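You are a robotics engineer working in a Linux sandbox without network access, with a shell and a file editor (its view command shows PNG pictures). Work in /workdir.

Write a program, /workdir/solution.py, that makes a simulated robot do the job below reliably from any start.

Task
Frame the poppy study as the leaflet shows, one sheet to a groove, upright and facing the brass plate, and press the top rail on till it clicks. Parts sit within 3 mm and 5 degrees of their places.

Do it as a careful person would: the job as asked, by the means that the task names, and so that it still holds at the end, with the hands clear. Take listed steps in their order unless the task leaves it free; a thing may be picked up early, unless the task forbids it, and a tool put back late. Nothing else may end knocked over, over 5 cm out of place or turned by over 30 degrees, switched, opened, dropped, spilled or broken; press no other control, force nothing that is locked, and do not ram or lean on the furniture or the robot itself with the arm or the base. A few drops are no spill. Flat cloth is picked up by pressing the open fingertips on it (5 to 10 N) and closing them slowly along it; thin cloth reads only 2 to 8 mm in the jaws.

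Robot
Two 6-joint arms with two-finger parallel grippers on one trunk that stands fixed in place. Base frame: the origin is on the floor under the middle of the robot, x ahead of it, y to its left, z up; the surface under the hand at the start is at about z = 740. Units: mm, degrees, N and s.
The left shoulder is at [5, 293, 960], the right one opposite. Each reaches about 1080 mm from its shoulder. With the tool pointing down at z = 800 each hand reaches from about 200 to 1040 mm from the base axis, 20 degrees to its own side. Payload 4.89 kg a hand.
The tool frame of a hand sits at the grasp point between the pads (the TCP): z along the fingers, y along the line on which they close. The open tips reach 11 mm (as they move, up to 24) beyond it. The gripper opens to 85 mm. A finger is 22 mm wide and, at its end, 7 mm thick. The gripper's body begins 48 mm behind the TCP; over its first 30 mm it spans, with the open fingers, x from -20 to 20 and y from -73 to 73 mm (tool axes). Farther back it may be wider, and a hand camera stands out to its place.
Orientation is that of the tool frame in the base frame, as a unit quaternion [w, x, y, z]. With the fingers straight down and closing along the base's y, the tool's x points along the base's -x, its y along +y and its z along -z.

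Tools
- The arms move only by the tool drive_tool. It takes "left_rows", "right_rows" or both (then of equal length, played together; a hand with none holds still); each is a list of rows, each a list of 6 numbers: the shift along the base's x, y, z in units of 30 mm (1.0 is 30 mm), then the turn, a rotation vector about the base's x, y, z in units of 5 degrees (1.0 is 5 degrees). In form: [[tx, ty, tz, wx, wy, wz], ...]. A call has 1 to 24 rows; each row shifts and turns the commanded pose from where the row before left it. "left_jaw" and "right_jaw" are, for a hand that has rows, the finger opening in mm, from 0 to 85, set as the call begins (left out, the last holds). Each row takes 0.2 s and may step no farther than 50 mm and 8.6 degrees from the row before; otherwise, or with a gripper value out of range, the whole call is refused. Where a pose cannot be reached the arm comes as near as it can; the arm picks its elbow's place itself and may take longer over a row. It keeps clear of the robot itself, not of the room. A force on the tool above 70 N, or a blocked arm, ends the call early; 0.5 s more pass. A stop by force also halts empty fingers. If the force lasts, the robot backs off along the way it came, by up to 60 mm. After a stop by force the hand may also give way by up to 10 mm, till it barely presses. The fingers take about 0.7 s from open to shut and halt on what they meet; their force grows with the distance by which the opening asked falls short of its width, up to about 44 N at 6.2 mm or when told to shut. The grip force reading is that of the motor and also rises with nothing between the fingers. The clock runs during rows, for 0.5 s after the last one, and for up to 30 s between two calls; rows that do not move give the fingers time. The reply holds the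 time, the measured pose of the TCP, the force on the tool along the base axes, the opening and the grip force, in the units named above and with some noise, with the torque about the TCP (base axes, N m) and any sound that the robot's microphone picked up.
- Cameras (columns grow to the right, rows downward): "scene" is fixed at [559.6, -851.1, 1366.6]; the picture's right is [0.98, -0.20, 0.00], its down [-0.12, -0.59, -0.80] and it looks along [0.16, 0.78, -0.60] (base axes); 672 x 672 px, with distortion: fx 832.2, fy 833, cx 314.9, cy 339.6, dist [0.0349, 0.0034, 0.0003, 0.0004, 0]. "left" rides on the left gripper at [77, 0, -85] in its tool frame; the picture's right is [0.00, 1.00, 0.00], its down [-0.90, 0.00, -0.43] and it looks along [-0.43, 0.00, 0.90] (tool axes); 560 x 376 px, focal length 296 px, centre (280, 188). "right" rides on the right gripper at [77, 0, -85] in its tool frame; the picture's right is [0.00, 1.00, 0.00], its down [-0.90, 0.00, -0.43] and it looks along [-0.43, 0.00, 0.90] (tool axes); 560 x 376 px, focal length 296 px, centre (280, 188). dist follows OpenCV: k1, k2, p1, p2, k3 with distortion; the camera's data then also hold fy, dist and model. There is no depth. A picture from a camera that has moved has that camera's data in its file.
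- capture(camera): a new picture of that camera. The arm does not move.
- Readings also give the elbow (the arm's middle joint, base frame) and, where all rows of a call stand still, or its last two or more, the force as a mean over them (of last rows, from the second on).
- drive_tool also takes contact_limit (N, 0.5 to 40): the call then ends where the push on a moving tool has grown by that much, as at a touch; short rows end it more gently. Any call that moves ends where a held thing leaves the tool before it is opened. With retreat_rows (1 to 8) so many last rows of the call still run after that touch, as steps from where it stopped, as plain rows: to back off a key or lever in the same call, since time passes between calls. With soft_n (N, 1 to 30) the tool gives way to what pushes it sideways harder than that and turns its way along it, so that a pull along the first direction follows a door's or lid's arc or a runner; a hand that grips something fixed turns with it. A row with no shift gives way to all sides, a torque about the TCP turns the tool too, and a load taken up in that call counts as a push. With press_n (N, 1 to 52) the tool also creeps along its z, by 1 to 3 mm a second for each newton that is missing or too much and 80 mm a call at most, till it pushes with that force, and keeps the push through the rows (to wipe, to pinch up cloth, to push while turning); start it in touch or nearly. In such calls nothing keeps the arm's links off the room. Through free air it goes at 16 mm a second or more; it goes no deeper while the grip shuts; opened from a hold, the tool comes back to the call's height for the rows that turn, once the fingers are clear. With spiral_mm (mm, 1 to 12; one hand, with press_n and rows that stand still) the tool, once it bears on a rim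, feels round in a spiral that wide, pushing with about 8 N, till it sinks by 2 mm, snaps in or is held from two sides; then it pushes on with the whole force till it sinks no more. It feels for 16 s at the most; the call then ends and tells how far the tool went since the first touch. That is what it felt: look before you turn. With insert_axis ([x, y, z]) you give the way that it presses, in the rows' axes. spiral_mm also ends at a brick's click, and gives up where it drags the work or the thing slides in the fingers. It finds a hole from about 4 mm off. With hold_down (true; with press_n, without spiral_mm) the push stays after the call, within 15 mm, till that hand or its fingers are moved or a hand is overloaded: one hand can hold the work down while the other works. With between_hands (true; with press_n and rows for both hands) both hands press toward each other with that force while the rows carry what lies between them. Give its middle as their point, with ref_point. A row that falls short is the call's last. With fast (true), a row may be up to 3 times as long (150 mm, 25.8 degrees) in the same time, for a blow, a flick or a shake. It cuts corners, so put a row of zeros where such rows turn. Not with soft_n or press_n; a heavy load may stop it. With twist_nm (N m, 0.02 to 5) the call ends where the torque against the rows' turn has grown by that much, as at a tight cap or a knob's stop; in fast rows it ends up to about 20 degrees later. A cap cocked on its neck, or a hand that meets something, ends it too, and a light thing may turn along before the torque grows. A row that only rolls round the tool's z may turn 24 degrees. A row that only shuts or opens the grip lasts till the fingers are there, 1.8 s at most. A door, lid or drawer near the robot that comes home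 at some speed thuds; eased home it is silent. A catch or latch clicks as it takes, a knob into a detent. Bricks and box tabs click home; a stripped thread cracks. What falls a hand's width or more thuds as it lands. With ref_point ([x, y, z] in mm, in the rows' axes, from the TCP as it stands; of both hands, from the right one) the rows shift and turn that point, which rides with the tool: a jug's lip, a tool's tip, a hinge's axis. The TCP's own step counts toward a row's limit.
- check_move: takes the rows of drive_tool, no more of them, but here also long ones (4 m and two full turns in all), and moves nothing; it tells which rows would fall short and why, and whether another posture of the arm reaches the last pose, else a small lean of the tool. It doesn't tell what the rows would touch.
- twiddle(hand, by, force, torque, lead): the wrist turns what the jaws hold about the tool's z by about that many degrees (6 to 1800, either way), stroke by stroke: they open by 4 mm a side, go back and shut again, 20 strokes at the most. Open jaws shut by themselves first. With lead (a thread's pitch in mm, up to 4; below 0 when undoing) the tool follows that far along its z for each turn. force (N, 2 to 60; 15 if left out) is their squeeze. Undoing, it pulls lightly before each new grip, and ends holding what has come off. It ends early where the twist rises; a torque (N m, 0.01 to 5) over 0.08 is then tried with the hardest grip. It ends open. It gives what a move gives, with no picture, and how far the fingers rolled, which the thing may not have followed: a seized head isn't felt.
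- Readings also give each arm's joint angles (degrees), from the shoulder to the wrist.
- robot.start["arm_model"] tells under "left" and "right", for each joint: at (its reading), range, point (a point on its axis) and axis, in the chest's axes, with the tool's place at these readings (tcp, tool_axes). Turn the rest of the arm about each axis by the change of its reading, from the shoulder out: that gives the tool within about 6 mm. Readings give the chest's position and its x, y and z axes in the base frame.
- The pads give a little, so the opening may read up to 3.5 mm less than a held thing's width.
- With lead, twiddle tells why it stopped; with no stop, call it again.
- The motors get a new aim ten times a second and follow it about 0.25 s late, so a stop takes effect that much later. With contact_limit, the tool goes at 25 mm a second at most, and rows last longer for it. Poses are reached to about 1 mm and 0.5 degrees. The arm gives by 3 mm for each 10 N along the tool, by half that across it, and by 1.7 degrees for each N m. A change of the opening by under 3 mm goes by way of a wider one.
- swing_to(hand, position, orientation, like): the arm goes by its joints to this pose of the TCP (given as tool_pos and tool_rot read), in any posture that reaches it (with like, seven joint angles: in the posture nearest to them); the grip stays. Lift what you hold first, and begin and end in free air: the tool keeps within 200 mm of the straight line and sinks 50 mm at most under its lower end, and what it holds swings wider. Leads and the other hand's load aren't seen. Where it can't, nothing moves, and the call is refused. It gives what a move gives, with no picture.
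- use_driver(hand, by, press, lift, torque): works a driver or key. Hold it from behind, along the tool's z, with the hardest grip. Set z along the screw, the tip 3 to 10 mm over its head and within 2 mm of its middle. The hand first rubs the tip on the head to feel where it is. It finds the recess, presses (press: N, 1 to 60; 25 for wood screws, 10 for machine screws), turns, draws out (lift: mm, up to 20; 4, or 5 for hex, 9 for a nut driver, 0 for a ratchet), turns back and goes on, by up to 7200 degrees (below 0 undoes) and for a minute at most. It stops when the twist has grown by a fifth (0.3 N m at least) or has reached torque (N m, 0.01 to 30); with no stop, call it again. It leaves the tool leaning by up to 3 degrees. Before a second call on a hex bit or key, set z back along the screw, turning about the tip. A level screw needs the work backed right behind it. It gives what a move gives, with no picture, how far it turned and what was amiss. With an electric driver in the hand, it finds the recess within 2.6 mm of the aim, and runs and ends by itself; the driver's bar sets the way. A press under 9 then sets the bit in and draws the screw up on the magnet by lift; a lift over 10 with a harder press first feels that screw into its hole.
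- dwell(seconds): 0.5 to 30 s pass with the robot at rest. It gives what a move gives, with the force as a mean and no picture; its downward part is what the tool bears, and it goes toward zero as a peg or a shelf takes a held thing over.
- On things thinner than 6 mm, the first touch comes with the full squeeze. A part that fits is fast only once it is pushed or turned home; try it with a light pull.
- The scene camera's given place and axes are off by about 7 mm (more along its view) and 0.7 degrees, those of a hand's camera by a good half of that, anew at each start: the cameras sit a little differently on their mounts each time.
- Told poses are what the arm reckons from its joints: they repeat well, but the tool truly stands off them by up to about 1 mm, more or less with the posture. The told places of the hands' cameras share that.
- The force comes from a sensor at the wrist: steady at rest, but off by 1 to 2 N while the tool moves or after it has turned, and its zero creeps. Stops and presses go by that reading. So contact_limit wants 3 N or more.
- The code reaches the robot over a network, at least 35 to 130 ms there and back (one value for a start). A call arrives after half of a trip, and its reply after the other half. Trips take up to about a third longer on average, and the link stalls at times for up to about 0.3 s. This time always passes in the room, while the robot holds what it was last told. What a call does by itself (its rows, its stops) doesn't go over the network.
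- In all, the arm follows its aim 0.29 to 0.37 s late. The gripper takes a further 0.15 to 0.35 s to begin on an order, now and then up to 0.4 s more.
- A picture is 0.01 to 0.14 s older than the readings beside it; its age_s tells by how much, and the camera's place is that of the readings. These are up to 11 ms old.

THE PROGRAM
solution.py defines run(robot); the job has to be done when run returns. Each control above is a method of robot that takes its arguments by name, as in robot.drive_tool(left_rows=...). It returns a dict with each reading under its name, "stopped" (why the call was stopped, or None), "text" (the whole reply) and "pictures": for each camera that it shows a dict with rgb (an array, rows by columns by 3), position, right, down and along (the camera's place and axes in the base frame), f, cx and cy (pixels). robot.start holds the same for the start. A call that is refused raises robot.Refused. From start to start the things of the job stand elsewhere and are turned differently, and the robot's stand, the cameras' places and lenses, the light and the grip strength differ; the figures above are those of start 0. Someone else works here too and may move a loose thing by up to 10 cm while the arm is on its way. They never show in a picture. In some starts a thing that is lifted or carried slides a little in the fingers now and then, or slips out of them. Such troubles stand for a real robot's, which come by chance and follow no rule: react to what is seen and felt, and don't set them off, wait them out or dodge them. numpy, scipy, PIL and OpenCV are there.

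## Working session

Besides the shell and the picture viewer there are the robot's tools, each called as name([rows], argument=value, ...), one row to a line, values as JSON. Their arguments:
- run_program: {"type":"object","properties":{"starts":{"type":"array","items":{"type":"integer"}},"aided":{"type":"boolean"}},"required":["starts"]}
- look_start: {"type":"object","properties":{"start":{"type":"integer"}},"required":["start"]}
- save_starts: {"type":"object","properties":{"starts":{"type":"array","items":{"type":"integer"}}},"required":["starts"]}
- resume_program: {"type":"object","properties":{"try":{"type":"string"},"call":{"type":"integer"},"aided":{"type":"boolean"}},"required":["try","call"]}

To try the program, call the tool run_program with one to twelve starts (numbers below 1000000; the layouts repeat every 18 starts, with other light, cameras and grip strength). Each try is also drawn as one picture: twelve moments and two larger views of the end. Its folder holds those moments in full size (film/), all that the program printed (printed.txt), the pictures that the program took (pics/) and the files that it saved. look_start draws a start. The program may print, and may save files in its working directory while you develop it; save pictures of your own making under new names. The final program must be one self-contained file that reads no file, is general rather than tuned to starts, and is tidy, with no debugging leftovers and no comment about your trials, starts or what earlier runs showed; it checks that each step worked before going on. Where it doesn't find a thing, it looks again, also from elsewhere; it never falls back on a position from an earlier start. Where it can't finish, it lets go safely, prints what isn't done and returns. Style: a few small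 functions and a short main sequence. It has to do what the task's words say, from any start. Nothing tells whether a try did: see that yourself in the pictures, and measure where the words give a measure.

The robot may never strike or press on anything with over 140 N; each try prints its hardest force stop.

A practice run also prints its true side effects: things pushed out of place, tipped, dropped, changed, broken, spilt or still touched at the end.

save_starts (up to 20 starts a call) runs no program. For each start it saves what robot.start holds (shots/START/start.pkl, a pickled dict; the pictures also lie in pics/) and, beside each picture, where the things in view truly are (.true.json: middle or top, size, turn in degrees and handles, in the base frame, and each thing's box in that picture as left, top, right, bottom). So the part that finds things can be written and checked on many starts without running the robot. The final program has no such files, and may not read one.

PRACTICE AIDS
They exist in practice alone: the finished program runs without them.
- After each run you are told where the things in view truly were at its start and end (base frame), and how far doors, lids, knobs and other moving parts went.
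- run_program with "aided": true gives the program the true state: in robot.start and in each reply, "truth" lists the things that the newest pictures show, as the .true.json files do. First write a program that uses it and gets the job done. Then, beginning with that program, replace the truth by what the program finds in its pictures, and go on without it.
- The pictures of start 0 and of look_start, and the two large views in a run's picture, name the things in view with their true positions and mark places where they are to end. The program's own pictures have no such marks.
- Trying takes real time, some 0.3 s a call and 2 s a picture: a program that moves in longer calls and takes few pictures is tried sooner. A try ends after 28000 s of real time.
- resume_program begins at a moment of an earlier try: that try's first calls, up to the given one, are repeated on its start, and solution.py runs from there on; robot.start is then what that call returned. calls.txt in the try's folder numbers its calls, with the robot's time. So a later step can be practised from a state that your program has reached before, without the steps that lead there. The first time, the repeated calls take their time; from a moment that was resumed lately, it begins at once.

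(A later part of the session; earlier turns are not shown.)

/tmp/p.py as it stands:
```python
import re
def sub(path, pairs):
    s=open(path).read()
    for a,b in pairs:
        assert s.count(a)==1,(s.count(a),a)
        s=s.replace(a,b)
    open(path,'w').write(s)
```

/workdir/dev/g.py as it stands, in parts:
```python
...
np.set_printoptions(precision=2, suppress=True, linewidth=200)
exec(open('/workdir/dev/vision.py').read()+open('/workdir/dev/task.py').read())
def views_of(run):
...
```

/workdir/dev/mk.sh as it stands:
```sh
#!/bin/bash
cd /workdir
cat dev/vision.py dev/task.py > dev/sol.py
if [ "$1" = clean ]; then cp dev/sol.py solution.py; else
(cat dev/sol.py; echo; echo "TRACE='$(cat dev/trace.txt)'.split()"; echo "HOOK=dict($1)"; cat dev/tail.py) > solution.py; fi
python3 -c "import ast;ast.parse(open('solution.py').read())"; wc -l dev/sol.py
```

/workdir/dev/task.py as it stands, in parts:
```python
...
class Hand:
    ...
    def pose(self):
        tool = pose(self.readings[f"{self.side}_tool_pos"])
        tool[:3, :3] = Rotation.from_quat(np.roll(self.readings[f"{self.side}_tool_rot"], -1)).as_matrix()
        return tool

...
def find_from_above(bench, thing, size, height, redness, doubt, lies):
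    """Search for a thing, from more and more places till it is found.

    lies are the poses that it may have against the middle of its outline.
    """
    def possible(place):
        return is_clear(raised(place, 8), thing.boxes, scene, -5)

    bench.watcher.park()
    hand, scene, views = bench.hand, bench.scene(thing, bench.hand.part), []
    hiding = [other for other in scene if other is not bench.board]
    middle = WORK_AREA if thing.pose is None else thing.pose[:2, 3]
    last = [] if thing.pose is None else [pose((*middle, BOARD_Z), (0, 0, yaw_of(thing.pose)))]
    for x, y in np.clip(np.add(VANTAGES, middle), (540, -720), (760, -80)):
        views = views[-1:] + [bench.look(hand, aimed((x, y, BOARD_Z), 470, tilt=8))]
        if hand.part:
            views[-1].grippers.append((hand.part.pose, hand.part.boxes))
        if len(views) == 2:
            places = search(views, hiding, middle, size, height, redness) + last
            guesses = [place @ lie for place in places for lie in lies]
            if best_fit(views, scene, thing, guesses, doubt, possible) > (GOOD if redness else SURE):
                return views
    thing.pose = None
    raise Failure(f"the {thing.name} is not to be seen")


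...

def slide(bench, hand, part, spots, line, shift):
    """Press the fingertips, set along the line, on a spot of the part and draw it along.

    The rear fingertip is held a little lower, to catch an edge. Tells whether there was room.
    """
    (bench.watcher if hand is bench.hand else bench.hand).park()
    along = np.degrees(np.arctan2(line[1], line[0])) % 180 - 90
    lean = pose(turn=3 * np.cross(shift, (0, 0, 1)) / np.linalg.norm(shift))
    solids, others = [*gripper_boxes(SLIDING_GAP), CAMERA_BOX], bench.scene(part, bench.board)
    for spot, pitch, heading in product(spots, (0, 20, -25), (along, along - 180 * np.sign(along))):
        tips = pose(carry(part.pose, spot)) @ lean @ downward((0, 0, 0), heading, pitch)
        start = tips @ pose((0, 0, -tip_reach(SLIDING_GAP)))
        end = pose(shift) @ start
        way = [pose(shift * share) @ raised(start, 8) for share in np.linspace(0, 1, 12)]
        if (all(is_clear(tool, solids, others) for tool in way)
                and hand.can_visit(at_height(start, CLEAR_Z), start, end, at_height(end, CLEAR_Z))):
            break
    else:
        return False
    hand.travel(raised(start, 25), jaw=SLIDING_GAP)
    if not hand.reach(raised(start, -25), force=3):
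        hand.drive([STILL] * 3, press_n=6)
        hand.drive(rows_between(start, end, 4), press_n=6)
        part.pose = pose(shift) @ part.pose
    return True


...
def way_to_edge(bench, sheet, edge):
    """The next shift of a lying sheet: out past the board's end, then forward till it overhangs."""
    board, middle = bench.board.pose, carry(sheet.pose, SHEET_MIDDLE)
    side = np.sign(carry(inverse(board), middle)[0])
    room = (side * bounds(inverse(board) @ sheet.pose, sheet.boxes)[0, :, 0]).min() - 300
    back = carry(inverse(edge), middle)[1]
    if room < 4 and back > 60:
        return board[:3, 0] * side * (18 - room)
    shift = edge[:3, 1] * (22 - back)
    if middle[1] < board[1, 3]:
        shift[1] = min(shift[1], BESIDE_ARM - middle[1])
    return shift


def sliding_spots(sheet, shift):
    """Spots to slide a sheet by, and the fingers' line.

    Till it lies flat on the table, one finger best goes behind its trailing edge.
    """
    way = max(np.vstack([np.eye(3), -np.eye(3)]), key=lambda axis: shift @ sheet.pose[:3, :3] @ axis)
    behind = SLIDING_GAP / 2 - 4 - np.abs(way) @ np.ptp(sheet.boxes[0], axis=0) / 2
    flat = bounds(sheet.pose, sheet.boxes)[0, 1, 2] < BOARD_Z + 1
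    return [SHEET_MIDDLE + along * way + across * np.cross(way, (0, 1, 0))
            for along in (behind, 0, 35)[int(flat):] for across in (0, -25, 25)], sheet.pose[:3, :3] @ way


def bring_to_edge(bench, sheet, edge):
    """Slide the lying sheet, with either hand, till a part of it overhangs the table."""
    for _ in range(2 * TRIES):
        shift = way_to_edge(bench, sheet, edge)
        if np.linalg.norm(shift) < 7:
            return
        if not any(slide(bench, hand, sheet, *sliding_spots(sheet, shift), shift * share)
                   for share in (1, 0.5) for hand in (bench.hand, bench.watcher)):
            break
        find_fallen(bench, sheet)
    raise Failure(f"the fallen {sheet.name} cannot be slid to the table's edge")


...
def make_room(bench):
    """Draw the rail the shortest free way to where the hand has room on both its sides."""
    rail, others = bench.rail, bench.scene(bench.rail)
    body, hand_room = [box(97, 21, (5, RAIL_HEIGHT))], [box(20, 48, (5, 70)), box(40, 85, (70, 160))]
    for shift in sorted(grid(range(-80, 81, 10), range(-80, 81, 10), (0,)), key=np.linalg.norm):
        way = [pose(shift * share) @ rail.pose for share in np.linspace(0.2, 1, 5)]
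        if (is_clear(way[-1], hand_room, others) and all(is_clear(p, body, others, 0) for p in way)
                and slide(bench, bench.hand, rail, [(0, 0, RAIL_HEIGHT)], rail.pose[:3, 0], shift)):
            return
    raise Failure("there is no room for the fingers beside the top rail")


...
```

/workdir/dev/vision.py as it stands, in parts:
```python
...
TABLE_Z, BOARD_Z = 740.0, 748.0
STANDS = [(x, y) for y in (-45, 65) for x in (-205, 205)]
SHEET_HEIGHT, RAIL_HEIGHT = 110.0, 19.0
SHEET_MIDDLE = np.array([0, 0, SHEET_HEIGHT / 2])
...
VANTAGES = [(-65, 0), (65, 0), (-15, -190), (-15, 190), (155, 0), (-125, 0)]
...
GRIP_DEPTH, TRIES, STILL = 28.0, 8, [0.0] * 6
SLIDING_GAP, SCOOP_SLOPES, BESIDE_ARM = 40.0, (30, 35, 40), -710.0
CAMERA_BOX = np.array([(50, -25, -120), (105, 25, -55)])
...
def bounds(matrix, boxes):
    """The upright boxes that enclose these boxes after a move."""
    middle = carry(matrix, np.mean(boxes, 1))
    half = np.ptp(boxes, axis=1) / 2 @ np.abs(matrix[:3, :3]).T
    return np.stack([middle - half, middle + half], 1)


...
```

View /workdir/v/a.png

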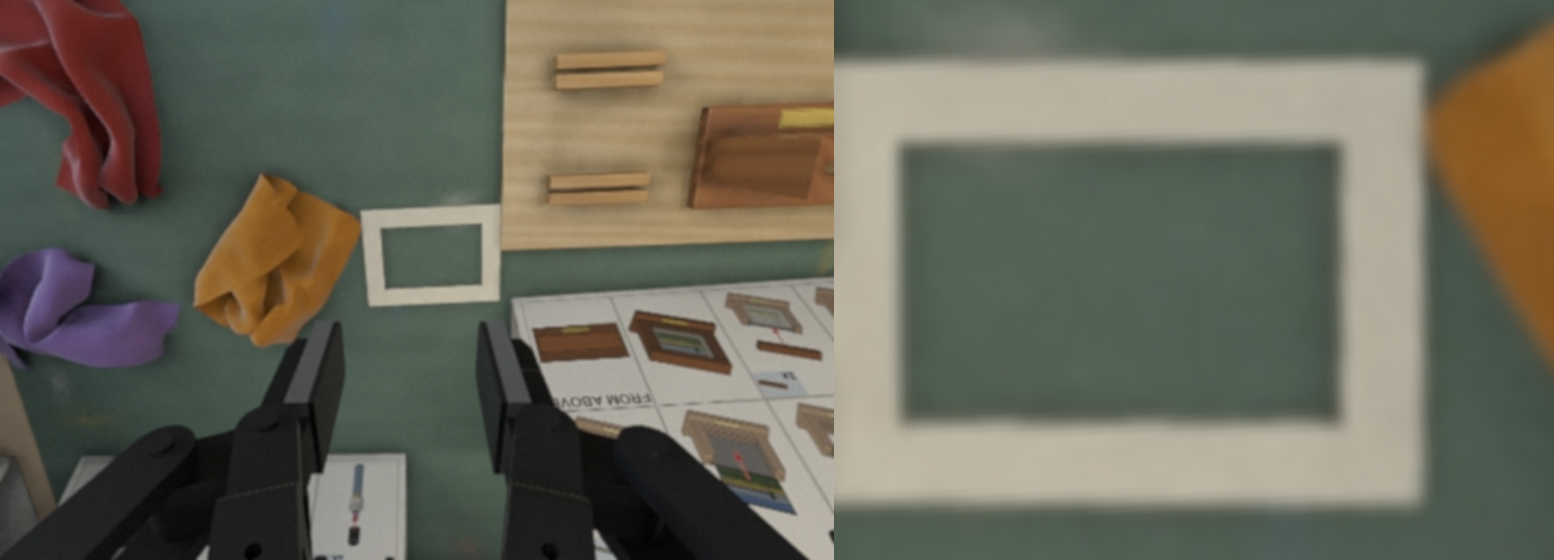

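```bash
cd /workdir && cat > /tmp/e.py <<'E'
exec(open('/tmp/p.py').read())
sub('/workdir/dev/vision.py',[
('SHEET_HEIGHT, RAIL_HEIGHT = 110.0, 19.0','SHEET_HEIGHT, RAIL_HEIGHT, MOUNT_BORDER = 110.0, 19.0, 20.0'),
])
sub('/workdir/dev/task.py',[
('''    for x, y in np.clip(np.add(VANTAGES, middle), (540, -720), (760, -80)):
''','''    for x, y in np.clip(VANTAGES + np.clip(middle, (600, -720), (700, -80)), (540, -720), (760, -80)):
'''),
('''def slide(bench, hand, part, spots, line, shift):
    """Press the fingertips, set along the line, on a spot of the part and draw it along.

    The rear fingertip is held a little lower, to catch an edge. Tells whether there was room.
    """
''','''def slide(bench, hand, part, shift, spots, line, heel=0.0):
    """Press the fingertips, set along the line, on a spot of the part and draw it along.

    The hand leans by heel, so that the rear fingertip is lower. Tells whether there was room.
    """
'''),
('lean = pose(turn=3 * np.cross','lean = pose(turn=heel * np.cross'),
('''    """Spots to slide a sheet by, and the fingers' line.

    Till it lies flat on the table, one finger best goes behind its trailing edge.
    """
    way = max(np.vstack([np.eye(3), -np.eye(3)]), key=lambda axis: shift @ sheet.pose[:3, :3] @ axis)
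    behind = SLIDING_GAP / 2 - 4 - np.abs(way) @ np.ptp(sheet.boxes[0], axis=0) / 2
    flat = bounds(sheet.pose, sheet.boxes)[0, 1, 2] < BOARD_Z + 1
    return [SHEET_MIDDLE + along * way + across * np.cross(way, (0, 1, 0))
            for along in (behind, 0, 35)[int(flat):] for across in (0, -25, 25)], sheet.pose[:3, :3] @ way
''','''    """Spots to slide a sheet by, the fingers' line and the hand's lean.

    Till the sheet lies flat on the table, one finger best goes behind its trailing edge. After
    that both go near its middle, where in the mount's window they meet the leading border.
    """
    way = max(np.vstack([np.eye(3), -np.eye(3)]), key=lambda axis: shift @ sheet.pose[:3, :3] @ axis)
    half = np.abs(way) @ np.ptp(sheet.boxes[0], axis=0) / 2
    behind, within = SLIDING_GAP / 2 - 4 - half, half - MOUNT_BORDER - SLIDING_GAP / 2 - 12
    flat = bounds(sheet.pose, sheet.boxes)[0, 1, 2] < BOARD_Z + 1
    spots = [SHEET_MIDDLE + along * way + across * np.cross(way, (0, 1, 0))
             for along in ((within, 35) if flat else (behind, within, 35)) for across in (0, -20, 20)]
    return spots, sheet.pose[:3, :3] @ way, 0 if flat else 3
'''),
('slide(bench, hand, sheet, *sliding_spots(sheet, shift), shift * share)','slide(bench, hand, sheet, shift * share, *sliding_spots(sheet, shift))'),
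('slide(bench, bench.hand, rail, [(0, 0, RAIL_HEIGHT)], rail.pose[:3, 0], shift)','slide(bench, bench.hand, rail, shift, [(0, 0, RAIL_HEIGHT)], rail.pose[:3, 0])'),
])
E
python3 /tmp/e.py && dev/mk.sh "window=1,glass=-1"
```

```text
1066 dev/sol.py
```

run_program(starts=[37,41,42], aided=true)

```text
start 37: the program ran to its end; ended at 510 s after 296 calls; force stops 0; side effects: none; picture: runs/031_start37/film.png
truly, at the start (base frame, mm): box frame middle [724.0, -197.0, 822.0], turned -85.0 degrees; glass pane middle [620.0, -1.0, 803.0], turned -85.0 degrees; window mount middle [772.0, -398.0, 803.0], turned -85.0 degrees; poppy study middle [659.0, -409.0, 803.0], turned -85.0 degrees; backing board middle [730.0, 10.0, 803.0], turned -85.0 degrees; top rail middle [541.0, -205.0, 755.0], turned 92.0 degrees; framing board middle [684.0, -200.0, 753.0], turned -85.0 degrees
truly, at the end (base frame, mm): box frame middle [724.0, -197.0, 822.0], turned -85.0 degrees; glass pane middle [620.0, -1.0, 803.0], turned -85.0 degrees; window mount middle [524.0, -705.0, 741.0], turned -112.0 degrees; poppy study middle [728.0, -197.0, 830.0], turned -85.0 degrees; backing board middle [738.0, -195.0, 830.0], turned -85.0 degrees; top rail middle [541.0, -205.0, 755.0], turned 92.0 degrees; orange duster middle [848.0, -740.0, 756.0], its own corners [[868.0, -713.0, 741.0], [879.0, -797.0, 741.0], [808.0, -690.0, 744.0], [777.0, -663.0, 741.0]], 33% lying open; red duster middle [669.0, -903.0, 754.0], its own corners [[752.0, -842.0, 741.0], [748.0, -956.0, 741.0], [678.0, -1017.0, 741.0], [548.0, -873.0, 741.0]], 42% lying open; yellow painting shirt middle [672.0, 435.0, 764.0], its own corners (two of the hem, then the upper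 outer ends) [[647.0, 462.0, 741.0], [634.0, 414.0, 742.0], [696.0, 344.0, 741.0], [577.0, 513.0, 743.0]], the middle of its top edge [674.0, 476.0, 741.0], 25% lying open
Stopped: the fallen window mount is out of reach. Not fitted: window mount, glass pane, top rail.

start 41: the program ran to its end; ended at 507 s after 299 calls; force stops 0; side effects: none; picture: runs/031_start41/film.png
truly, at the start (base frame, mm): box frame middle [704.0, -253.0, 822.0], turned 165.0 degrees; glass pane middle [647.0, -3.0, 803.0], turned -91.0 degrees; window mount middle [750.0, -415.0, 803.0], turned -91.0 degrees; poppy study middle [637.0, -413.0, 803.0], turned -91.0 degrees; backing board middle [757.0, -5.0, 803.0], turned -91.0 degrees; top rail middle [607.0, -45.0, 757.0], turned 88.0 degrees
truly, at the end (base frame, mm): box frame middle [704.0, -253.0, 822.0], turned 165.0 degrees; window mount middle [527.0, -707.0, 741.0], turned -114.0 degrees; poppy study middle [703.0, -257.0, 830.0], turned 165.0 degrees; backing board middle [700.0, -266.0, 830.0], turned 166.0 degrees; orange duster middle [842.0, -747.0, 755.0], its own corners [[861.0, -714.0, 741.0], [884.0, -797.0, 741.0], [789.0, -707.0, 742.0], [750.0, -661.0, 741.0]], 34% lying open; red duster middle [669.0, -903.0, 754.0], its own corners [[752.0, -842.0, 741.0], [749.0, -956.0, 741.0], [678.0, -1017.0, 741.0], [548.0, -873.0, 741.0]], 42% lying open
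Stopped: the fallen window mount cannot be slid to the table's edge. Not fitted: window mount, glass pane, top rail.

start 42: the program ran to its end; ended at 476 s after 284 calls; force stops 0; side effects: none; picture: runs/031_start42/film.png
truly, at the start (base frame, mm): box frame middle [721.0, -234.0, 822.0], turned -88.0 degrees; glass pane middle [629.0, -32.0, 803.0], turned -88.0 degrees; window mount middle [756.0, -438.0, 803.0], turned -88.0 degrees; poppy study middle [642.0, -442.0, 803.0], turned -88.0 degrees; backing board middle [739.0, -29.0, 803.0], turned -88.0 degrees; top rail middle [552.0, -164.0, 757.0], turned -102.0 degrees; framing board middle [681.0, -236.0, 753.0], turned -88.0 degrees; frame leaflet middle [961.0, -299.0, 873.0], turned -86.0 degrees
truly, at the end (base frame, mm): box frame middle [721.0, -234.0, 822.0], turned -88.0 degrees; glass pane middle [629.0, -32.0, 803.0], turned -88.0 degrees; window mount middle [525.0, -706.0, 741.0], turned -116.0 degrees; poppy study middle [725.0, -234.0, 830.0], turned -88.0 degrees; backing board middle [734.0, -233.0, 830.0], turned -88.0 degrees; top rail middle [552.0, -164.0, 757.0], turned -102.0 degrees; orange duster middle [849.0, -789.0, 755.0], its own corners [[868.0, -763.0, 741.0], [879.0, -847.0, 741.0], [808.0, -740.0, 741.0], [791.0, -677.0, 741.0]], 36% lying open; red duster middle [669.0, -953.0, 754.0], its own corners [[752.0, -892.0, 741.0], [749.0, -1006.0, 741.0], [678.0, -1067.0, 741.0], [548.0, -923.0, 741.0]], 42% lying open
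Stopped: the fallen window mount cannot be slid to the table's edge. Not fitted: window mount, glass pane, top rail.
```

```bash
cd /workdir && for s in 37 42; do echo "=== $s"; awk '/HOOK topple window/{f=1} f' runs/031_start$s/log.txt | grep "best_fit\|press_n\|\* window\|!!\|== slide\|-> slide\|check" | cut -c1-170 | head -75; done
```

```text
=== 37
       * window mount ([768.0, -398.0, 827.0], -85.0, 0, [772.0, 882.0])
       * window mount ([784.0, -397.0, 825.0], -85.0, 8, [770.0, 880.0])
       * window mount ([838.0, -392.0, 749.0], -84.0, 98, [740.0, 758.0])
  best_fit [49, 50] 9 0.36 window mount mid[ 772.68 -381.74  803.16] yaw -84.55 tilt[-7.25 -0.04]
   best_fit [51, 52] 14 0.89 framing board mid[ 684.45 -201.39  756.9 ] yaw -84.77 tilt[-0.  0.]
   best_fit [53, 54] 42 0.98 window mount mid[ 838.81 -393.04  750.69] x[ 0.09 -1.    0.01] top[-0.98 -0.09  0.15]
   best_fit [55, 56, 57] 30 1.00 table's edge mid[ 497.4  -398.11  740.  ] yaw -90.18 tilt[-0.  0.]
  == slide window mount
   check every row is in reach
         * window mount ([838.0, -392.0, 749.0], -84.0, 97, [740.0, 757.0])
   #213 366.0 r [832.8, -332.4, 771.7] 5.4 F [-0.8, -0.2, 6.2] gap 40.3 0.3 {'press_n': 6}  
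   #214 371.5 r [841.8, -425.1, 771.7] 5.5 F [-0.8, 3.9, 4.7] gap 41.1 2.0 {'press_n': 6}  
         * window mount ([851.0, -479.0, 747.0], -84.0, 94, [740.0, 754.0])
   #215 377.0 r [852.1, -520.1, 769.7] 5.5 F [-0.3, 0.2, 0.2] gap 40.3 0.0 {'press_n': 6}  
         * window mount ([858.0, -561.0, 741.0], -85.0, 90, [740.0, 743.0])
  -> slide True
   best_fit [58, 59] 42 1.00 window mount mid[ 857.95 -563.11  742.99] x[ 0.09 -1.   -0.01] top[-1.   -0.09 -0.  ]
  == slide window mount
   check every row is in reach
   #225 392.8 r [859.9, -586.1, 762.6] 5.4 F [-2.8, 0.5, 7.8] gap 40.7 1.2 {'press_n': 6}  
   #226 394.5 r [861.7, -601.2, 762.5] 5.4 F [-0.3, 3.9, 5.6] gap 40.7 1.9 {'press_n': 6}  
         * window mount ([859.0, -571.0, 741.0], -84.0, 90, [740.0, 743.0])
  -> slide True
         * window mount ([859.0, -572.0, 741.0], -85.0, 90, [740.0, 743.0])
   best_fit [60, 61] 42 1.00 window mount mid[ 858.54 -573.98  743.34] x[ 0.09 -1.   -0.  ] top[-1.   -0.09 -0.  ]
  == slide window mount
   check every row is in reach
   #236 411.4 r [856.2, -574.3, 762.6] -84.7 F [-1.7, 0.9, 8.0] gap 40.7 1.2 {'press_n': 6}  
   #237 416.9 r [768.4, -608.9, 762.6] -84.7 F [2.5, 3.6, 5.2] gap 40.7 0.6 {'press_n': 6}  
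         * window mount ([776.0, -585.0, 741.0], -85.0, 90, [740.0, 743.0])
   #238 422.4 r [680.1, -645.5, 762.5] -84.7 F [3.5, 2.7, 6.4] gap 40.7 1.7 {'press_n': 6}  
         * window mount ([693.0, -607.0, 741.0], -97.0, 90, [740.0, 743.0])
   #239 427.9 r [590.7, -681.1, 762.4] -84.7 F [2.1, 3.2, 5.2] gap 40.7 1.1 {'press_n': 6}  
         * window mount ([607.0, -649.0, 741.0], -106.0, 90, [740.0, 743.0])
   #240 432.6 r [516.5, -712.1, 762.3] -84.6 F [2.5, 2.3, 5.5] gap 40.7 1.4 {'press_n': 6}  
         * window mount ([535.0, -683.0, 741.0], -112.0, 90, [740.0, 743.0])
  -> slide True
   best_fit [62, 63] 42 1.00 window mount mid[ 534.95 -683.86  743.46] x[-0.37 -0.93 -0.  ] top[-0.93  0.37  0.01]
  == slide window mount
   check every row is in reach
   #250 449.0 r [526.9, -704.6, 762.6] -22.1 F [-1.6, 0.8, 7.4] gap 40.3 0.4 {'press_n': 6}  
   #251 451.3 r [511.4, -729.5, 762.3] -22.1 F [2.0, 4.5, 7.1] gap 41.1 2.3 {'press_n': 6}  
         * window mount ([525.0, -703.0, 741.0], -112.0, 90, [740.0, 743.0])
  -> slide True
         * window mount ([524.0, -704.0, 741.0], -112.0, 90, [740.0, 743.0])
   best_fit [64, 65] 42 1.00 window mount mid[ 524.31 -704.98  744.02] x[-0.38 -0.93  0.01] top[-0.93  0.38  0.01]
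  == slide window mount
   check every row is in reach
   #261 466.4 r [515.3, -725.6, 762.4] -22.1 F [-1.3, 0.6, 7.5] gap 40.3 0.2 {'press_n': 6}  
   #262 467.6 r [510.9, -730.3, 762.3] -22.1 F [3.2, 0.7, 5.0] gap 40.3 0.7 {'press_n': 6}  
  -> slide True
   best_fit [66, 67] 42 1.00 window mount mid[ 524.17 -705.14  743.91] x[-0.38 -0.93  0.01] top[-0.93  0.38  0.01]
  == slide window mount
   check every row is in reach
   #272 482.6 r [516.0, -726.4, 762.4] -22.3 F [1.7, -0.5, 6.9] gap 40.3 0.1 {'press_n': 6}  
   #273 483.7 r [511.1, -730.4, 762.4] -22.3 F [2.7, 1.1, 5.1] gap 40.3 0.8 {'press_n': 6}  
  -> slide True
   best_fit [68, 69] 42 1.00 window mount mid[ 524.21 -705.06  743.87] x[-0.38 -0.93  0.01] top[-0.93  0.38  0.01]
  == slide window mount
   check every row is in reach
   #283 499.2 r [515.6, -726.3, 762.6] -22.3 F [-1.3, 0.7, 7.2] gap 40.3 0.5 {'press_n': 6}  
   #284 500.3 r [510.8, -730.6, 762.4] -22.4 F [3.8, 2.0, 6.7] gap 40.7 1.0 {'press_n': 6}  
         * window mount ([524.0, -705.0, 741.0], -112.0, 90, [740.0, 743.0])
  -> slide True
   best_fit [70, 71] 42 1.00 window mount mid[ 523.91 -705.87  743.72] x[-0.38 -0.92  0.01] top[-0.92  0.38  0.01]
   check right hand would fall short: row 3, 4 (row 3: the arm would meet the robot's body; short by 63.0 mm and 0.0 degrees; no clear posture reaches the last
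   check right hand would fall short: row 4, 5 (row 4: the arm would meet the robot's body; short by 62.0 mm and 0.0 degrees; no clear posture reaches the last
   check right hand would fall short: row 3, 4 (row 3: the arm would meet the robot's body; short by 35.0 mm and 0.0 degrees; no clear posture reaches the last
   check right hand would fall short: row 4, 5 (row 4: the arm would meet the robot's body; short by 33.0 mm and 0.0 degrees; no clear posture reaches the last
   check right hand would fall short: row 3 (row 3: the arm would meet the robot's body; short by 10.0 mm and 0.0 degrees; another posture of the arm reaches t
   check right hand would fall short: row 4 (row 4: the arm would meet the robot's body; short by 9.0 mm and 0.0 degrees; another posture of the arm reaches th
   !! scoop Failure('the fallen window mount is out of reach')
  !! pick_fallen Failure('the fallen window mount is out of reach')
 !! frame_sheet Failure('the fallen window mount is out of reach')
=== 42
       * window mount ([752.0, -438.0, 827.0], -88.0, 0, [772.0, 882.0])
       * window mount ([767.0, -438.0, 825.0], -88.0, 8, [770.0, 880.0])
       * window mount ([815.0, -437.0, 755.0], -87.0, 105, [740.0, 771.0])
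  best_fit [24, 25] 9 0.34 window mount mid[ 754.04 -463.75  802.22] yaw -88.42 tilt[-0.07 -0.1 ]
   best_fit [26, 27] 14 0.82 framing board mid[ 681.45 -235.15  756.73] yaw -88.19 tilt[ 0. -0.]
   best_fit [28, 29] 42 1.00 window mount mid[ 816.76 -436.38  757.17] x[ 0.05 -1.    0.01] top[-0.98 -0.04  0.17]
   best_fit [30, 31, 32] 30 1.00 table's edge mid[ 497.81 -438.77  740.  ] yaw -90.04 tilt[-0.  0.]
  == slide window mount
   check every row is in reach
         * window mount ([815.0, -437.0, 755.0], -87.0, 104, [740.0, 770.0])
   #108 185.0 r [814.2, -376.2, 771.2] 2.6 F [-2.4, 0.4, 7.8] gap 40.8 1.2 {'press_n': 6}  
   #109 190.6 r [816.8, -468.2, 771.2] 2.8 F [-1.7, 5.5, 6.8] gap 41.6 3.1 {'press_n': 6}  
         * window mount ([823.0, -523.0, 754.0], -88.0, 104, [740.0, 769.0])
   #110 196.1 r [818.6, -563.9, 769.6] 2.6 F [-0.2, 0.7, -0.2] gap 40.8 0.0 {'press_n': 6}  
         * window mount ([829.0, -606.0, 741.0], -88.0, 90, [740.0, 743.0])
  -> slide True
   best_fit [33, 34] 42 1.00 window mount mid[ 829.43 -605.87  743.38] x[ 0.04 -1.   -0.01] top[-1.   -0.04 -0.02]
  == slide window mount
   check every row is in reach
   #120 211.5 r [830.4, -629.4, 762.5] 2.6 F [-2.0, -0.1, 7.5] gap 40.8 0.8 {'press_n': 6}  
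   #121 213.9 r [831.0, -647.4, 763.0] 2.6 F [-1.8, 1.4, 8.1] gap 37.6 2.2 {'press_n': 6}  
         * window mount ([829.0, -621.0, 741.0], -88.0, 90, [740.0, 743.0])
  -> slide True
   best_fit [35, 36] 42 1.00 window mount mid[ 829.02 -620.59  743.86] x[ 0.04 -1.   -0.  ] top[-1.   -0.04 -0.02]
  == slide window mount
   check every row is in reach
   #131 230.6 r [826.3, -620.5, 762.5] -87.9 F [-0.1, -0.7, 7.2] gap 40.0 0.7 {'press_n': 6}  
   #132 236.3 r [735.8, -646.6, 762.3] -87.7 F [3.8, 1.4, 6.7] gap 40.4 0.9 {'press_n': 6}  
         * window mount ([746.0, -627.0, 741.0], -88.0, 90, [740.0, 743.0])
   #133 241.8 r [644.9, -672.1, 762.2] -87.7 F [4.6, 2.0, 7.2] gap 40.4 1.9 {'press_n': 6}  
         * window mount ([662.0, -636.0, 741.0], -103.0, 90, [740.0, 743.0])
   #134 247.3 r [553.0, -699.0, 762.5] -87.7 F [3.0, 1.0, 5.1] gap 40.0 1.1 {'press_n': 6}  
         * window mount ([574.0, -669.0, 741.0], -112.0, 90, [740.0, 743.0])
   #135 249.8 r [518.8, -708.8, 762.2] -87.7 F [3.3, 1.5, 5.1] gap 40.0 2.0 {'press_n': 6}  
         * window mount ([541.0, -681.0, 741.0], -115.0, 90, [740.0, 743.0])
  -> slide True
         * window mount ([539.0, -681.0, 741.0], -116.0, 90, [740.0, 743.0])
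   best_fit [37, 38] 42 1.00 window mount mid[ 539.7  -680.86  744.1 ] x[-0.43 -0.9  -0.01] top[-0.9   0.43  0.01]
  == slide window mount
   check every row is in reach
   #145 266.5 r [529.3, -701.5, 762.4] -25.9 F [-0.8, 0.4, 5.9] gap 39.6 0.2 {'press_n': 6}  
   #146 269.0 r [510.4, -729.7, 762.6] -25.9 F [2.8, 1.9, 5.0] gap 40.0 0.4 {'press_n': 6}  
         * window mount ([526.0, -705.0, 741.0], -116.0, 90, [740.0, 743.0])
  -> slide True
   best_fit [39, 40] 42 1.00 window mount mid[ 526.36 -704.51  744.28] x[-0.44 -0.9   0.01] top[-0.9   0.44  0.01]
  == slide window mount
   check every row is in reach
   #156 284.4 r [516.0, -725.1, 762.4] -26.1 F [-0.5, 1.6, 7.3] gap 40.0 0.8 {'press_n': 6}  
   #157 285.7 r [511.4, -730.3, 762.3] -26.1 F [4.2, 2.6, 6.6] gap 40.4 1.8 {'press_n': 6}  
  -> slide True
   best_fit [41, 42] 42 1.00 window mount mid[ 526.44 -704.46  744.71] x[-0.44 -0.9   0.01] top[-0.9   0.44  0.01]
  == slide window mount
   check every row is in reach
   #167 301.1 r [516.2, -725.1, 762.6] -25.7 F [-1.6, 1.2, 7.0] gap 40.0 1.4 {'press_n': 6}  
   #168 302.4 r [510.6, -730.1, 762.6] -25.8 F [1.7, 1.5, 5.1] gap 40.0 1.1 {'press_n': 6}  
  -> slide True
   best_fit [43, 44] 42 1.00 window mount mid[ 526.3  -704.68  744.19] x[-0.44 -0.9   0.01] top[-0.9   0.44  0.01]
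  == slide window mount
   check every row is in reach
   #178 317.8 r [516.0, -725.8, 762.5] -26.0 F [-1.2, 1.0, 7.2] gap 40.0 0.0 {'press_n': 6}  
   #179 319.1 r [511.0, -731.1, 762.5] -26.1 F [2.9, 1.1, 6.0] gap 40.0 1.0 {'press_n': 6}  
  -> slide True
         * window mount ([525.0, -706.0, 741.0], -116.0, 90, [740.0, 743.0])
   best_fit [45, 46] 42 1.00 window mount mid[ 526.1  -705.1   744.57] x[-0.44 -0.9   0.01] top[-0.9   0.44  0.  ]
  == slide window mount
   check every row is in reach
   #189 334.3 r [516.5, -726.1, 762.5] -26.2 F [-0.9, 0.8, 7.1] gap 39.6 0.5 {'press_n': 6}  
   #190 335.6 r [511.1, -730.5, 762.5] -26.1 F [4.4, 1.5, 6.9] gap 40.0 1.2 {'press_n': 6}  
  -> slide True
   best_fit [47, 48] 42 1.00 window mount mid[ 526.16 -704.93  744.07] x[-0.44 -0.9   0.01] top[-0.9   0.44  0.01]
  == slide window mount
   check every row is in reach
   #200 350.9 r [516.2, -725.7, 762.6] -26.3 F [-1.4, 0.7, 7.5] gap 39.6 0.3 {'press_n': 6}  
   #201 352.3 r [511.4, -731.2, 762.6] -26.2 F [4.4, 1.9, 6.5] gap 40.0 1.3 {'press_n': 6}  
  -> slide True
```

```bash
cd /workdir && cat > /tmp/e.py <<'E'
exec(open('/tmp/p.py').read())
sub('/workdir/dev/vision.py',[
('(30, 35, 40), -710.0','(30, 35, 40), -705.0'),
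])
sub('/workdir/dev/task.py',[
('''    """The next shift of a lying sheet: out past the board's end, then forward till it overhangs."""
''','''    """A lying sheet's next shift, if any: past the board's end, over the edge, beside the arm."""
'''),
('''    shift = edge[:3, 1] * (22 - back)
    if middle[1] < board[1, 3]:
        shift[1] = min(shift[1], BESIDE_ARM - middle[1])
    return shift
''','''    if back > 29:
        return edge[:3, 1] * (20 - back)
    if BESIDE_ARM < middle[1] < board[1, 3]:
        return edge[:3, 0] * (middle[1] - BESIDE_ARM + 15)
    return None
'''),
('''        shift = way_to_edge(bench, sheet, edge)
        if np.linalg.norm(shift) < 7:
            return
''','''        if (shift := way_to_edge(bench, sheet, edge)) is None:
            return
'''),
])
E
python3 /tmp/e.py && dev/mk.sh "window=1,glass=-1"
```

```text
1066 dev/sol.py
```

run_program(starts=[37,41,42], aided=true)

```text
start 37: the program ran to its end; ended at 706 s after 400 calls; force stops 0; side effects: none; picture: runs/032_start37/film.png
truly, at the start (base frame, mm): box frame middle [724.0, -197.0, 822.0], turned -85.0 degrees; glass pane middle [620.0, -1.0, 803.0], turned -85.0 degrees; window mount middle [772.0, -398.0, 803.0], turned -85.0 degrees; poppy study middle [659.0, -409.0, 803.0], turned -85.0 degrees; backing board middle [730.0, 10.0, 803.0], turned -85.0 degrees; top rail middle [541.0, -205.0, 755.0], turned 92.0 degrees; framing board middle [684.0, -200.0, 753.0], turned -85.0 degrees
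truly, at the end (base frame, mm): box frame middle [724.0, -197.0, 822.0], turned -85.0 degrees; glass pane middle [545.0, 32.0, 749.0], turned -83.0 degrees; window mount middle [719.0, -197.0, 830.0], turned 95.0 degrees; poppy study middle [728.0, -197.0, 830.0], turned -85.0 degrees; backing board middle [737.0, -196.0, 830.0], turned -85.0 degrees; top rail middle [541.0, -205.0, 755.0], turned 92.0 degrees; framing board middle [684.0, -200.0, 753.0], turned -85.0 degrees; frame leaflet middle [997.0, -252.0, 873.0], turned -89.0 degrees; yellow painting shirt middle [672.0, 435.0, 764.0], its own corners (two of the hem, then the upper outer ends) [[647.0, 462.0, 741.0], [634.0, 414.0, 742.0], [696.0, 344.0, 741.0], [577.0, 513.0, 743.0]], the middle of its top edge [674.0, 476.0, 741.0], 25% lying open
Stopped: the fallen glass pane cannot be slid to the table's edge. Not fitted: glass pane, top rail.

start 41: the program ran to its end; ended at 491 s after 284 calls; force stops 0; side effects: none; picture: runs/032_start41/film.png
truly, at the start (base frame, mm): box frame middle [704.0, -253.0, 822.0], turned 165.0 degrees; glass pane middle [647.0, -3.0, 803.0], turned -91.0 degrees; window mount middle [750.0, -415.0, 803.0], turned -91.0 degrees; poppy study middle [637.0, -413.0, 803.0], turned -91.0 degrees; backing board middle [757.0, -5.0, 803.0], turned -91.0 degrees; top rail middle [607.0, -45.0, 757.0], turned 88.0 degrees
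truly, at the end (base frame, mm): box frame middle [704.0, -253.0, 822.0], turned 165.0 degrees; window mount middle [527.0, -703.0, 741.0], turned -140.0 degrees; poppy study middle [703.0, -258.0, 830.0], turned 165.0 degrees; backing board middle [700.0, -266.0, 830.0], turned 166.0 degrees; orange duster middle [844.0, -746.0, 755.0], its own corners [[863.0, -714.0, 741.0], [884.0, -797.0, 741.0], [793.0, -705.0, 741.0], [754.0, -655.0, 741.0]], 36% lying open; red duster middle [669.0, -903.0, 754.0], its own corners [[752.0, -842.0, 741.0], [749.0, -956.0, 741.0], [678.0, -1017.0, 741.0], [548.0, -873.0, 741.0]], 42% lying open
Stopped: the fallen window mount cannot be slid to the table's edge. Not fitted: window mount, glass pane, top rail.

start 42: the program ran to its end; ended at 463 s after 253 calls; force stops 0; side effects: none; picture: runs/032_start42/film.png
truly, at the start (base frame, mm): box frame middle [721.0, -234.0, 822.0], turned -88.0 degrees; glass pane middle [629.0, -32.0, 803.0], turned -88.0 degrees; window mount middle [756.0, -438.0, 803.0], turned -88.0 degrees; poppy study middle [642.0, -442.0, 803.0], turned -88.0 degrees; backing board middle [739.0, -29.0, 803.0], turned -88.0 degrees; top rail middle [552.0, -164.0, 757.0], turned -102.0 degrees; framing board middle [681.0, -236.0, 753.0], turned -88.0 degrees; frame leaflet middle [961.0, -299.0, 873.0], turned -86.0 degrees
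truly, at the end (base frame, mm): box frame middle [721.0, -234.0, 822.0], turned -88.0 degrees; glass pane middle [552.0, 151.0, 756.0], turned -87.0 degrees; window mount middle [716.0, -234.0, 830.0], turned 92.0 degrees; poppy study middle [725.0, -234.0, 830.0], turned -88.0 degrees; top rail middle [551.0, -11.0, 757.0], turned -101.0 degrees; framing board middle [681.0, -236.0, 753.0], turned -88.0 degrees; yellow painting shirt middle [671.0, 385.0, 764.0], its own corners (two of the hem, then the upper outer ends) [[647.0, 412.0, 741.0], [634.0, 364.0, 742.0], [696.0, 294.0, 741.0], [576.0, 463.0, 743.0]], the middle of its top edge [674.0, 426.0, 741.0], 25% lying open
Stopped: the glass pane is not to be seen. Not fitted: glass pane, top rail.
```

```bash
cd /workdir && f() { awk "/HOOK topple $2/{f=1} f" runs/032_start$1/log.txt | grep "best_fit\|press_n\|\* $2\|\* top\|!!\|-> slide\|check r" | cut -c1-160 | head -$3; }; echo == 41; f 41 window 48; echo == 37; f 37 glass 45; echo == 42; f 42 glass 45
```

```text
== 41
       * window mount ([748.0, -415.0, 827.0], -91.0, 0, [772.0, 882.0])
       * window mount ([762.0, -416.0, 825.0], -91.0, 8, [770.0, 880.0])
       * window mount ([817.0, -418.0, 749.0], -92.0, 98, [740.0, 758.0])
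  best_fit [24, 25] 9 0.39 window mount mid[ 752.89 -391.67  802.39] yaw -91.55 tilt[-5.93  0.12]
   best_fit [26, 27] 14 0.95 framing board mid[ 687.38 -208.05  756.43] yaw -91.33 tilt[-0. -0.]
   best_fit [28, 29] 42 1.00 window mount mid[ 817.93 -416.98  749.36] x[-0.03 -1.   -0.  ] top[-0.99  0.03  0.14]
   best_fit [30, 31, 32] 30 1.00 table's edge mid[ 497.98 -415.56  740.  ] yaw -89.93 tilt[0. 0.]
   #108 183.1 r [838.9, -357.2, 763.8] -1.2 F [-3.0, 0.1, 6.4] gap 40.5 1.0 {'press_n': 6}  
   #109 188.6 r [837.0, -452.4, 763.7] -1.3 F [-0.4, 2.8, 4.4] gap 40.9 2.0 {'press_n': 6}  
         * window mount ([809.0, -505.0, 747.0], -100.0, 94, [740.0, 755.0])
   #110 194.0 r [834.5, -544.0, 763.6] -1.3 F [-0.1, 3.2, 5.1] gap 40.9 2.0 {'press_n': 6}  
         * window mount ([798.0, -594.0, 747.0], -110.0, 94, [741.0, 752.0])
  -> slide True
         * window mount ([798.0, -595.0, 746.0], -110.0, 94, [741.0, 752.0])
   best_fit [33, 34] 42 1.00 window mount mid[ 797.85 -594.49  747.63] x[-0.34 -0.94 -0.01] top[-0.94  0.34  0.06]
   #120 209.7 r [818.8, -538.1, 763.8] -19.8 F [-1.4, 0.2, 5.9] gap 40.1 0.9 {'press_n': 6}  
   #121 211.7 r [818.1, -559.6, 763.7] -19.9 F [0.1, 4.3, 5.8] gap 41.2 2.5 {'press_n': 6}  
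         * window mount ([793.0, -609.0, 744.0], -111.0, 90, [740.0, 747.0])
  -> slide True
         * window mount ([792.0, -609.0, 743.0], -110.0, 90, [740.0, 745.0])
   best_fit [35, 36] 42 1.00 window mount mid[ 792.63 -608.21  743.4 ] x[-0.35 -0.94  0.01] top[-0.94  0.35 -0.  ]
   #131 227.9 r [789.6, -607.4, 762.5] 69.5 F [-1.2, 0.7, 8.2] gap 40.5 0.9 {'press_n': 6}  
   #132 233.4 r [695.0, -607.2, 762.5] 69.5 F [3.9, 1.3, 5.9] gap 40.9 1.0 {'press_n': 6}  
         * window mount ([707.0, -595.0, 741.0], -103.0, 90, [740.0, 743.0])
   #133 238.9 r [598.1, -606.9, 762.5] 69.4 F [3.3, 1.0, 5.3] gap 40.5 1.2 {'press_n': 6}  
         * window mount ([620.0, -598.0, 741.0], -140.0, 90, [740.0, 743.0])
   #134 243.9 r [514.6, -606.6, 762.5] 69.4 F [3.9, 2.7, 6.4] gap 40.5 1.1 {'press_n': 6}  
         * window mount ([545.0, -596.0, 741.0], -147.0, 90, [740.0, 743.0])
  -> slide True
         * window mount ([544.0, -596.0, 741.0], -147.0, 90, [740.0, 743.0])
   best_fit [37, 38] 42 1.00 window mount mid[ 544.53 -595.22  742.81] x[-0.84 -0.54 -0.  ] top[-0.54  0.84 -0.  ]
   #144 260.7 r [525.6, -607.7, 762.6] -57.4 F [-0.7, 1.0, 5.3] gap 40.1 0.5 {'press_n': 6}  
   #145 262.8 r [500.1, -608.3, 762.4] -57.5 F [2.7, -0.4, 4.1] gap 40.9 1.9 {'press_n': 6}  
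         * window mount ([530.0, -602.0, 741.0], -148.0, 90, [740.0, 743.0])
  -> slide True
   best_fit [39, 40] 42 1.00 window mount mid[ 530.36 -600.7   743.29] x[-0.84 -0.54  0.  ] top[-0.54  0.84 -0.  ]
   #155 279.1 r [511.1, -613.2, 762.6] -57.6 F [-0.6, 0.3, 5.8] gap 40.1 0.2 {'press_n': 6}  
   #156 280.6 r [500.6, -613.7, 762.1] -57.6 F [5.2, 0.1, 6.0] gap 41.2 2.3 {'press_n': 6}  
         * window mount ([527.0, -603.0, 741.0], -148.0, 90, [740.0, 743.0])
  -> slide True
   best_fit [41, 42] 42 1.00 window mount mid[ 527.73 -601.63  743.07] x[-0.85 -0.53  0.  ] top[-0.53  0.85 -0.01]
   #166 297.4 r [508.8, -613.7, 762.2] -57.7 F [-1.2, 0.9, 6.7] gap 40.5 0.8 {'press_n': 6}  
   #167 298.7 r [500.2, -614.0, 762.3] -57.8 F [3.0, -0.5, 4.9] gap 40.9 1.6 {'press_n': 6}  
  -> slide True
   best_fit [43, 44] 42 1.00 window mount mid[ 527.7  -601.98  743.06] x[-0.85 -0.53 -0.  ] top[-0.53  0.85 -0.01]
   #177 315.3 r [508.5, -613.8, 762.5] -57.9 F [-1.2, 1.0, 4.6] gap 40.5 0.5 {'press_n': 6}  
   #178 316.6 r [500.0, -615.0, 762.2] -58.0 F [2.9, 0.1, 4.1] gap 40.9 1.6 {'press_n': 6}  
  -> slide True
== 37
       * glass pane ([620.0, -1.0, 827.0], -85.0, 0, [772.0, 882.0])
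       * glass pane ([606.0, -2.0, 825.0], -85.0, 8, [770.0, 880.0])
       * glass pane ([550.0, -7.0, 749.0], -85.0, 90, [748.0, 751.0])
  best_fit [50, 51] 9 0.31 glass pane mid[623.63 -25.91 802.06] yaw -84.88 tilt[-0.22 -0.13]
   best_fit [52, 53] 14 0.89 framing board mid[ 684.48 -201.68  756.44] yaw -84.61 tilt[-0.  0.]
   best_fit [54, 55] 42 0.97 glass pane mid[549.48  -7.97 744.75] x[ 0.09 -1.   -0.02] top[-1.   -0.09  0.03]
   best_fit [56, 57, 58] 30 0.98 table's edge mid[497.45 -80.   740.  ] yaw -90.01 tilt[-0.  0.]
   #227 404.2 r [547.1, -7.9, 773.5] -84.7 F [-1.2, -0.3, 6.5] gap 40.3 1.8 {'press_n': 6}  
   #228 406.7 r [516.5, -7.7, 773.1] -84.7 F [3.7, -1.1, 5.8] gap 40.7 2.4 {'press_n': 6}  
         * glass pane ([547.0, -6.0, 750.0], -85.0, 91, [748.0, 752.0])
  -> slide True
         * glass pane ([547.0, -6.0, 749.0], -85.0, 90, [748.0, 751.0])
   best_fit [59, 60] 42 0.96 glass pane mid[547.65  -8.24 748.49] x[ 0.09 -0.99 -0.09] top[-1.   -0.09  0.02]
         * top rail ([541.0, -205.0, 755.0], 92.0, 11, [740.0, 770.0])
   #238 422.9 r [588.1, -4.1, 789.2] -84.8 F [-0.1, 1.3, 6.2] gap 40.3 0.9 {'press_n': 6}  
   #239 425.2 r [557.1, -4.4, 777.3] -84.8 F [0.6, 0.2, -0.4] gap 40.3 0.0 {'press_n': 6}  
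         * top rail ([541.0, -205.0, 755.0], 92.0, 12, [740.0, 770.0])
  -> slide True
   best_fit [61, 62] 42 0.95 glass pane mid[548.02  -7.24 748.44] x[ 0.11 -0.99 -0.02] top[-0.99 -0.12  0.12]
         * top rail ([541.0, -205.0, 755.0], 92.0, 11, [740.0, 770.0])
   #249 441.4 r [588.0, -2.6, 789.5] -83.7 F [-0.5, 0.4, 6.0] gap 40.3 1.1 {'press_n': 6}  
   #250 443.7 r [556.7, -2.8, 777.2] -83.7 F [0.5, 0.0, -0.4] gap 40.3 0.0 {'press_n': 6}  
         * top rail ([541.0, -205.0, 755.0], 92.0, 12, [740.0, 770.0])
  -> slide True
   best_fit [63, 64] 42 1.00 glass pane mid[590.33  -1.58 742.37] x[ 0.09 -1.   -0.01] top[-0.99 -0.09  0.07]
   #260 459.7 r [588.1, 21.5, 773.4] 5.0 F [-1.1, -1.6, 6.9] gap 40.3 1.1 {'press_n': 6}  
   #261 465.2 r [578.6, 113.2, 773.2] 5.0 F [0.7, -3.8, 5.9] gap 40.7 2.4 {'press_n': 6}  
         * glass pane ([546.0, 23.0, 749.0], -83.0, 90, [748.0, 751.0])
   #262 470.5 r [569.8, 203.7, 762.4] 5.0 F [1.5, -4.7, 6.9] gap 40.7 2.5 {'press_n': 6}  
         * glass pane ([545.0, 32.0, 749.0], -83.0, 90, [748.0, 751.0])
  -> slide True
   best_fit [65, 66] 42 0.96 glass pane mid[546.01  31.01 749.85] x[ 0.14 -0.99 -0.02] top[-0.99 -0.14  0.09]
         * top rail ([541.0, -205.0, 755.0], 92.0, 11, [740.0, 770.0])
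   #272 486.2 r [586.0, 37.0, 789.6] -81.8 F [0.5, 0.2, 5.8] gap 40.3 0.3 {'press_n': 6}  
   #273 488.5 r [556.5, 36.9, 779.2] -81.7 F [0.4, 0.0, 0.2] gap 40.3 0.0 {'press_n': 6}  
         * top rail ([541.0, -205.0, 755.0], 92.0, 12, [740.0, 770.0])
  -> slide True
   best_fit [67, 68] 42 0.96 glass pane mid[547.14  31.01 751.01] x[ 0.13 -0.99 -0.02] top[-0.99 -0.13  0.08]
         * top rail ([541.0, -205.0, 755.0], 92.0, 11, [740.0, 770.0])
   #283 505.1 r [587.5, 36.3, 789.4] -82.9 F [-0.1, 0.4, 6.2] gap 40.3 0.7 {'press_n': 6}  
   #284 507.4 r [556.4, 36.7, 780.1] -82.9 F [0.2, -0.2, 0.2] gap 40.3 0.0 {'press_n': 6}  
         * top rail ([541.0, -205.0, 755.0], 92.0, 12, [740.0, 770.0])
  -> slide True
   best_fit [69, 70] 42 0.95 glass pane mid[547.15  30.81 753.54] x[ 0.13 -0.99 -0.01] top[-0.99 -0.13  0.06]
   #294 524.1 r [588.1, 36.0, 789.5] -82.9 F [0.4, -2.0, 6.2] gap 40.3 0.9 {'press_n': 6}  
== 42
       * glass pane ([629.0, -32.0, 827.0], -88.0, 0, [772.0, 882.0])
       * glass pane ([615.0, -33.0, 825.0], -88.0, 8, [770.0, 880.0])
       * glass pane ([559.0, -33.0, 763.0], -87.0, 90, [748.0, 778.0])
       * top rail ([553.0, -164.0, 757.0], -102.0, 0, [748.0, 767.0])
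  best_fit [50, 51] 9 0.26 glass pane mid[631.1  -58.   802.65] yaw -88.41 tilt[-0.4  -0.06]
   best_fit [52, 53] 14 0.87 framing board mid[ 681.17 -235.14  756.56] yaw -88.19 tilt[-0. -0.]
   best_fit [54, 55] 42 0.98 glass pane mid[559.08 -34.71 743.3 ] x[ 0.05 -1.    0.  ] top[-1.   -0.05  0.02]
   best_fit [56, 57, 58] 30 0.98 table's edge mid[497.95 -80.   740.  ] yaw -90.01 tilt[-0.  0.]
   #225 399.1 r [558.5, -11.2, 787.2] 2.9 F [-1.3, -0.2, 4.2] gap 40.8 0.5 {'press_n': 6}  
   #226 404.7 r [555.8, 81.8, 770.0] 2.7 F [-2.3, -4.7, 6.3] gap 41.2 3.4 {'press_n': 6}  
         * glass pane ([559.0, -32.0, 763.0], -88.0, 90, [748.0, 778.0])
   #227 410.9 r [553.7, 176.2, 762.4] 2.7 F [-1.0, -1.0, 8.0] gap 40.4 0.2 {'press_n': 6}  
  -> slide True
   best_fit [59, 60] 42 0.83 glass pane mid[558.59 -32.49 767.61] x[ 0.05 -0.99  0.15] top[-1.   -0.05 -0.  ]
         * glass pane ([559.0, -32.0, 763.0], -87.0, 90, [748.0, 778.0])
   #237 426.8 r [561.5, -91.4, 791.8] 2.8 F [0.4, 0.2, 5.8] gap 40.4 1.4 {'press_n': 6}  
   #238 432.3 r [558.8, 3.3, 790.3] 2.9 F [-0.1, -4.6, 5.6] gap 40.8 3.1 {'press_n': 6}  
         * glass pane ([556.0, 57.0, 758.0], -88.0, 90, [740.0, 777.0])
         * top rail ([552.0, -86.0, 757.0], -101.0, 0, [748.0, 767.0])
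   #239 437.7 r [555.9, 96.1, 789.1] 2.9 F [-0.8, -1.1, 2.8] gap 40.4 0.1 {'press_n': 6}  
         * glass pane ([552.0, 150.0, 754.0], -87.0, 90, [740.0, 768.0])
         * top rail ([551.0, -8.0, 768.0], -101.0, 9, [743.0, 793.0])
  -> slide True
         * glass pane ([552.0, 151.0, 756.0], -87.0, 90, [740.0, 772.0])
         * top rail ([551.0, -11.0, 757.0], -101.0, 0, [748.0, 767.0])
   best_fit [61, 62] 42 0.60 glass pane mid[554.23 157.99 746.79] x[ 0.04 -1.    0.07] top[-1.   -0.04 -0.01]
   best_fit [62, 63] 42 0.59 glass pane mid[554.59 155.4  756.61] x[ 0.05 -0.99  0.11] top[-0.99 -0.04  0.11]
   best_fit [63, 64] 42 0.72 glass pane mid[553.62 156.07 749.5 ] x[ 0.02 -0.98  0.19] top[-1.   -0.01  0.  ]
   best_fit [64, 65] 42 0.69 glass pane mid[553.14 159.82 745.55] x[ 0.02 -1.    0.03] top[-1.   -0.02 -0.09]
   best_fit [65, 66] 42 0.73 glass pane mid[552.52 155.8  747.68] x[ 0.03 -0.99  0.12] top[-1.   -0.04 -0.03]
   !! find_fallen Failure('the glass pane is not to be seen')
  !! pick_fallen Failure('the glass pane is not to be seen')
 !! frame_sheet Failure('the glass pane is not to be seen')
```

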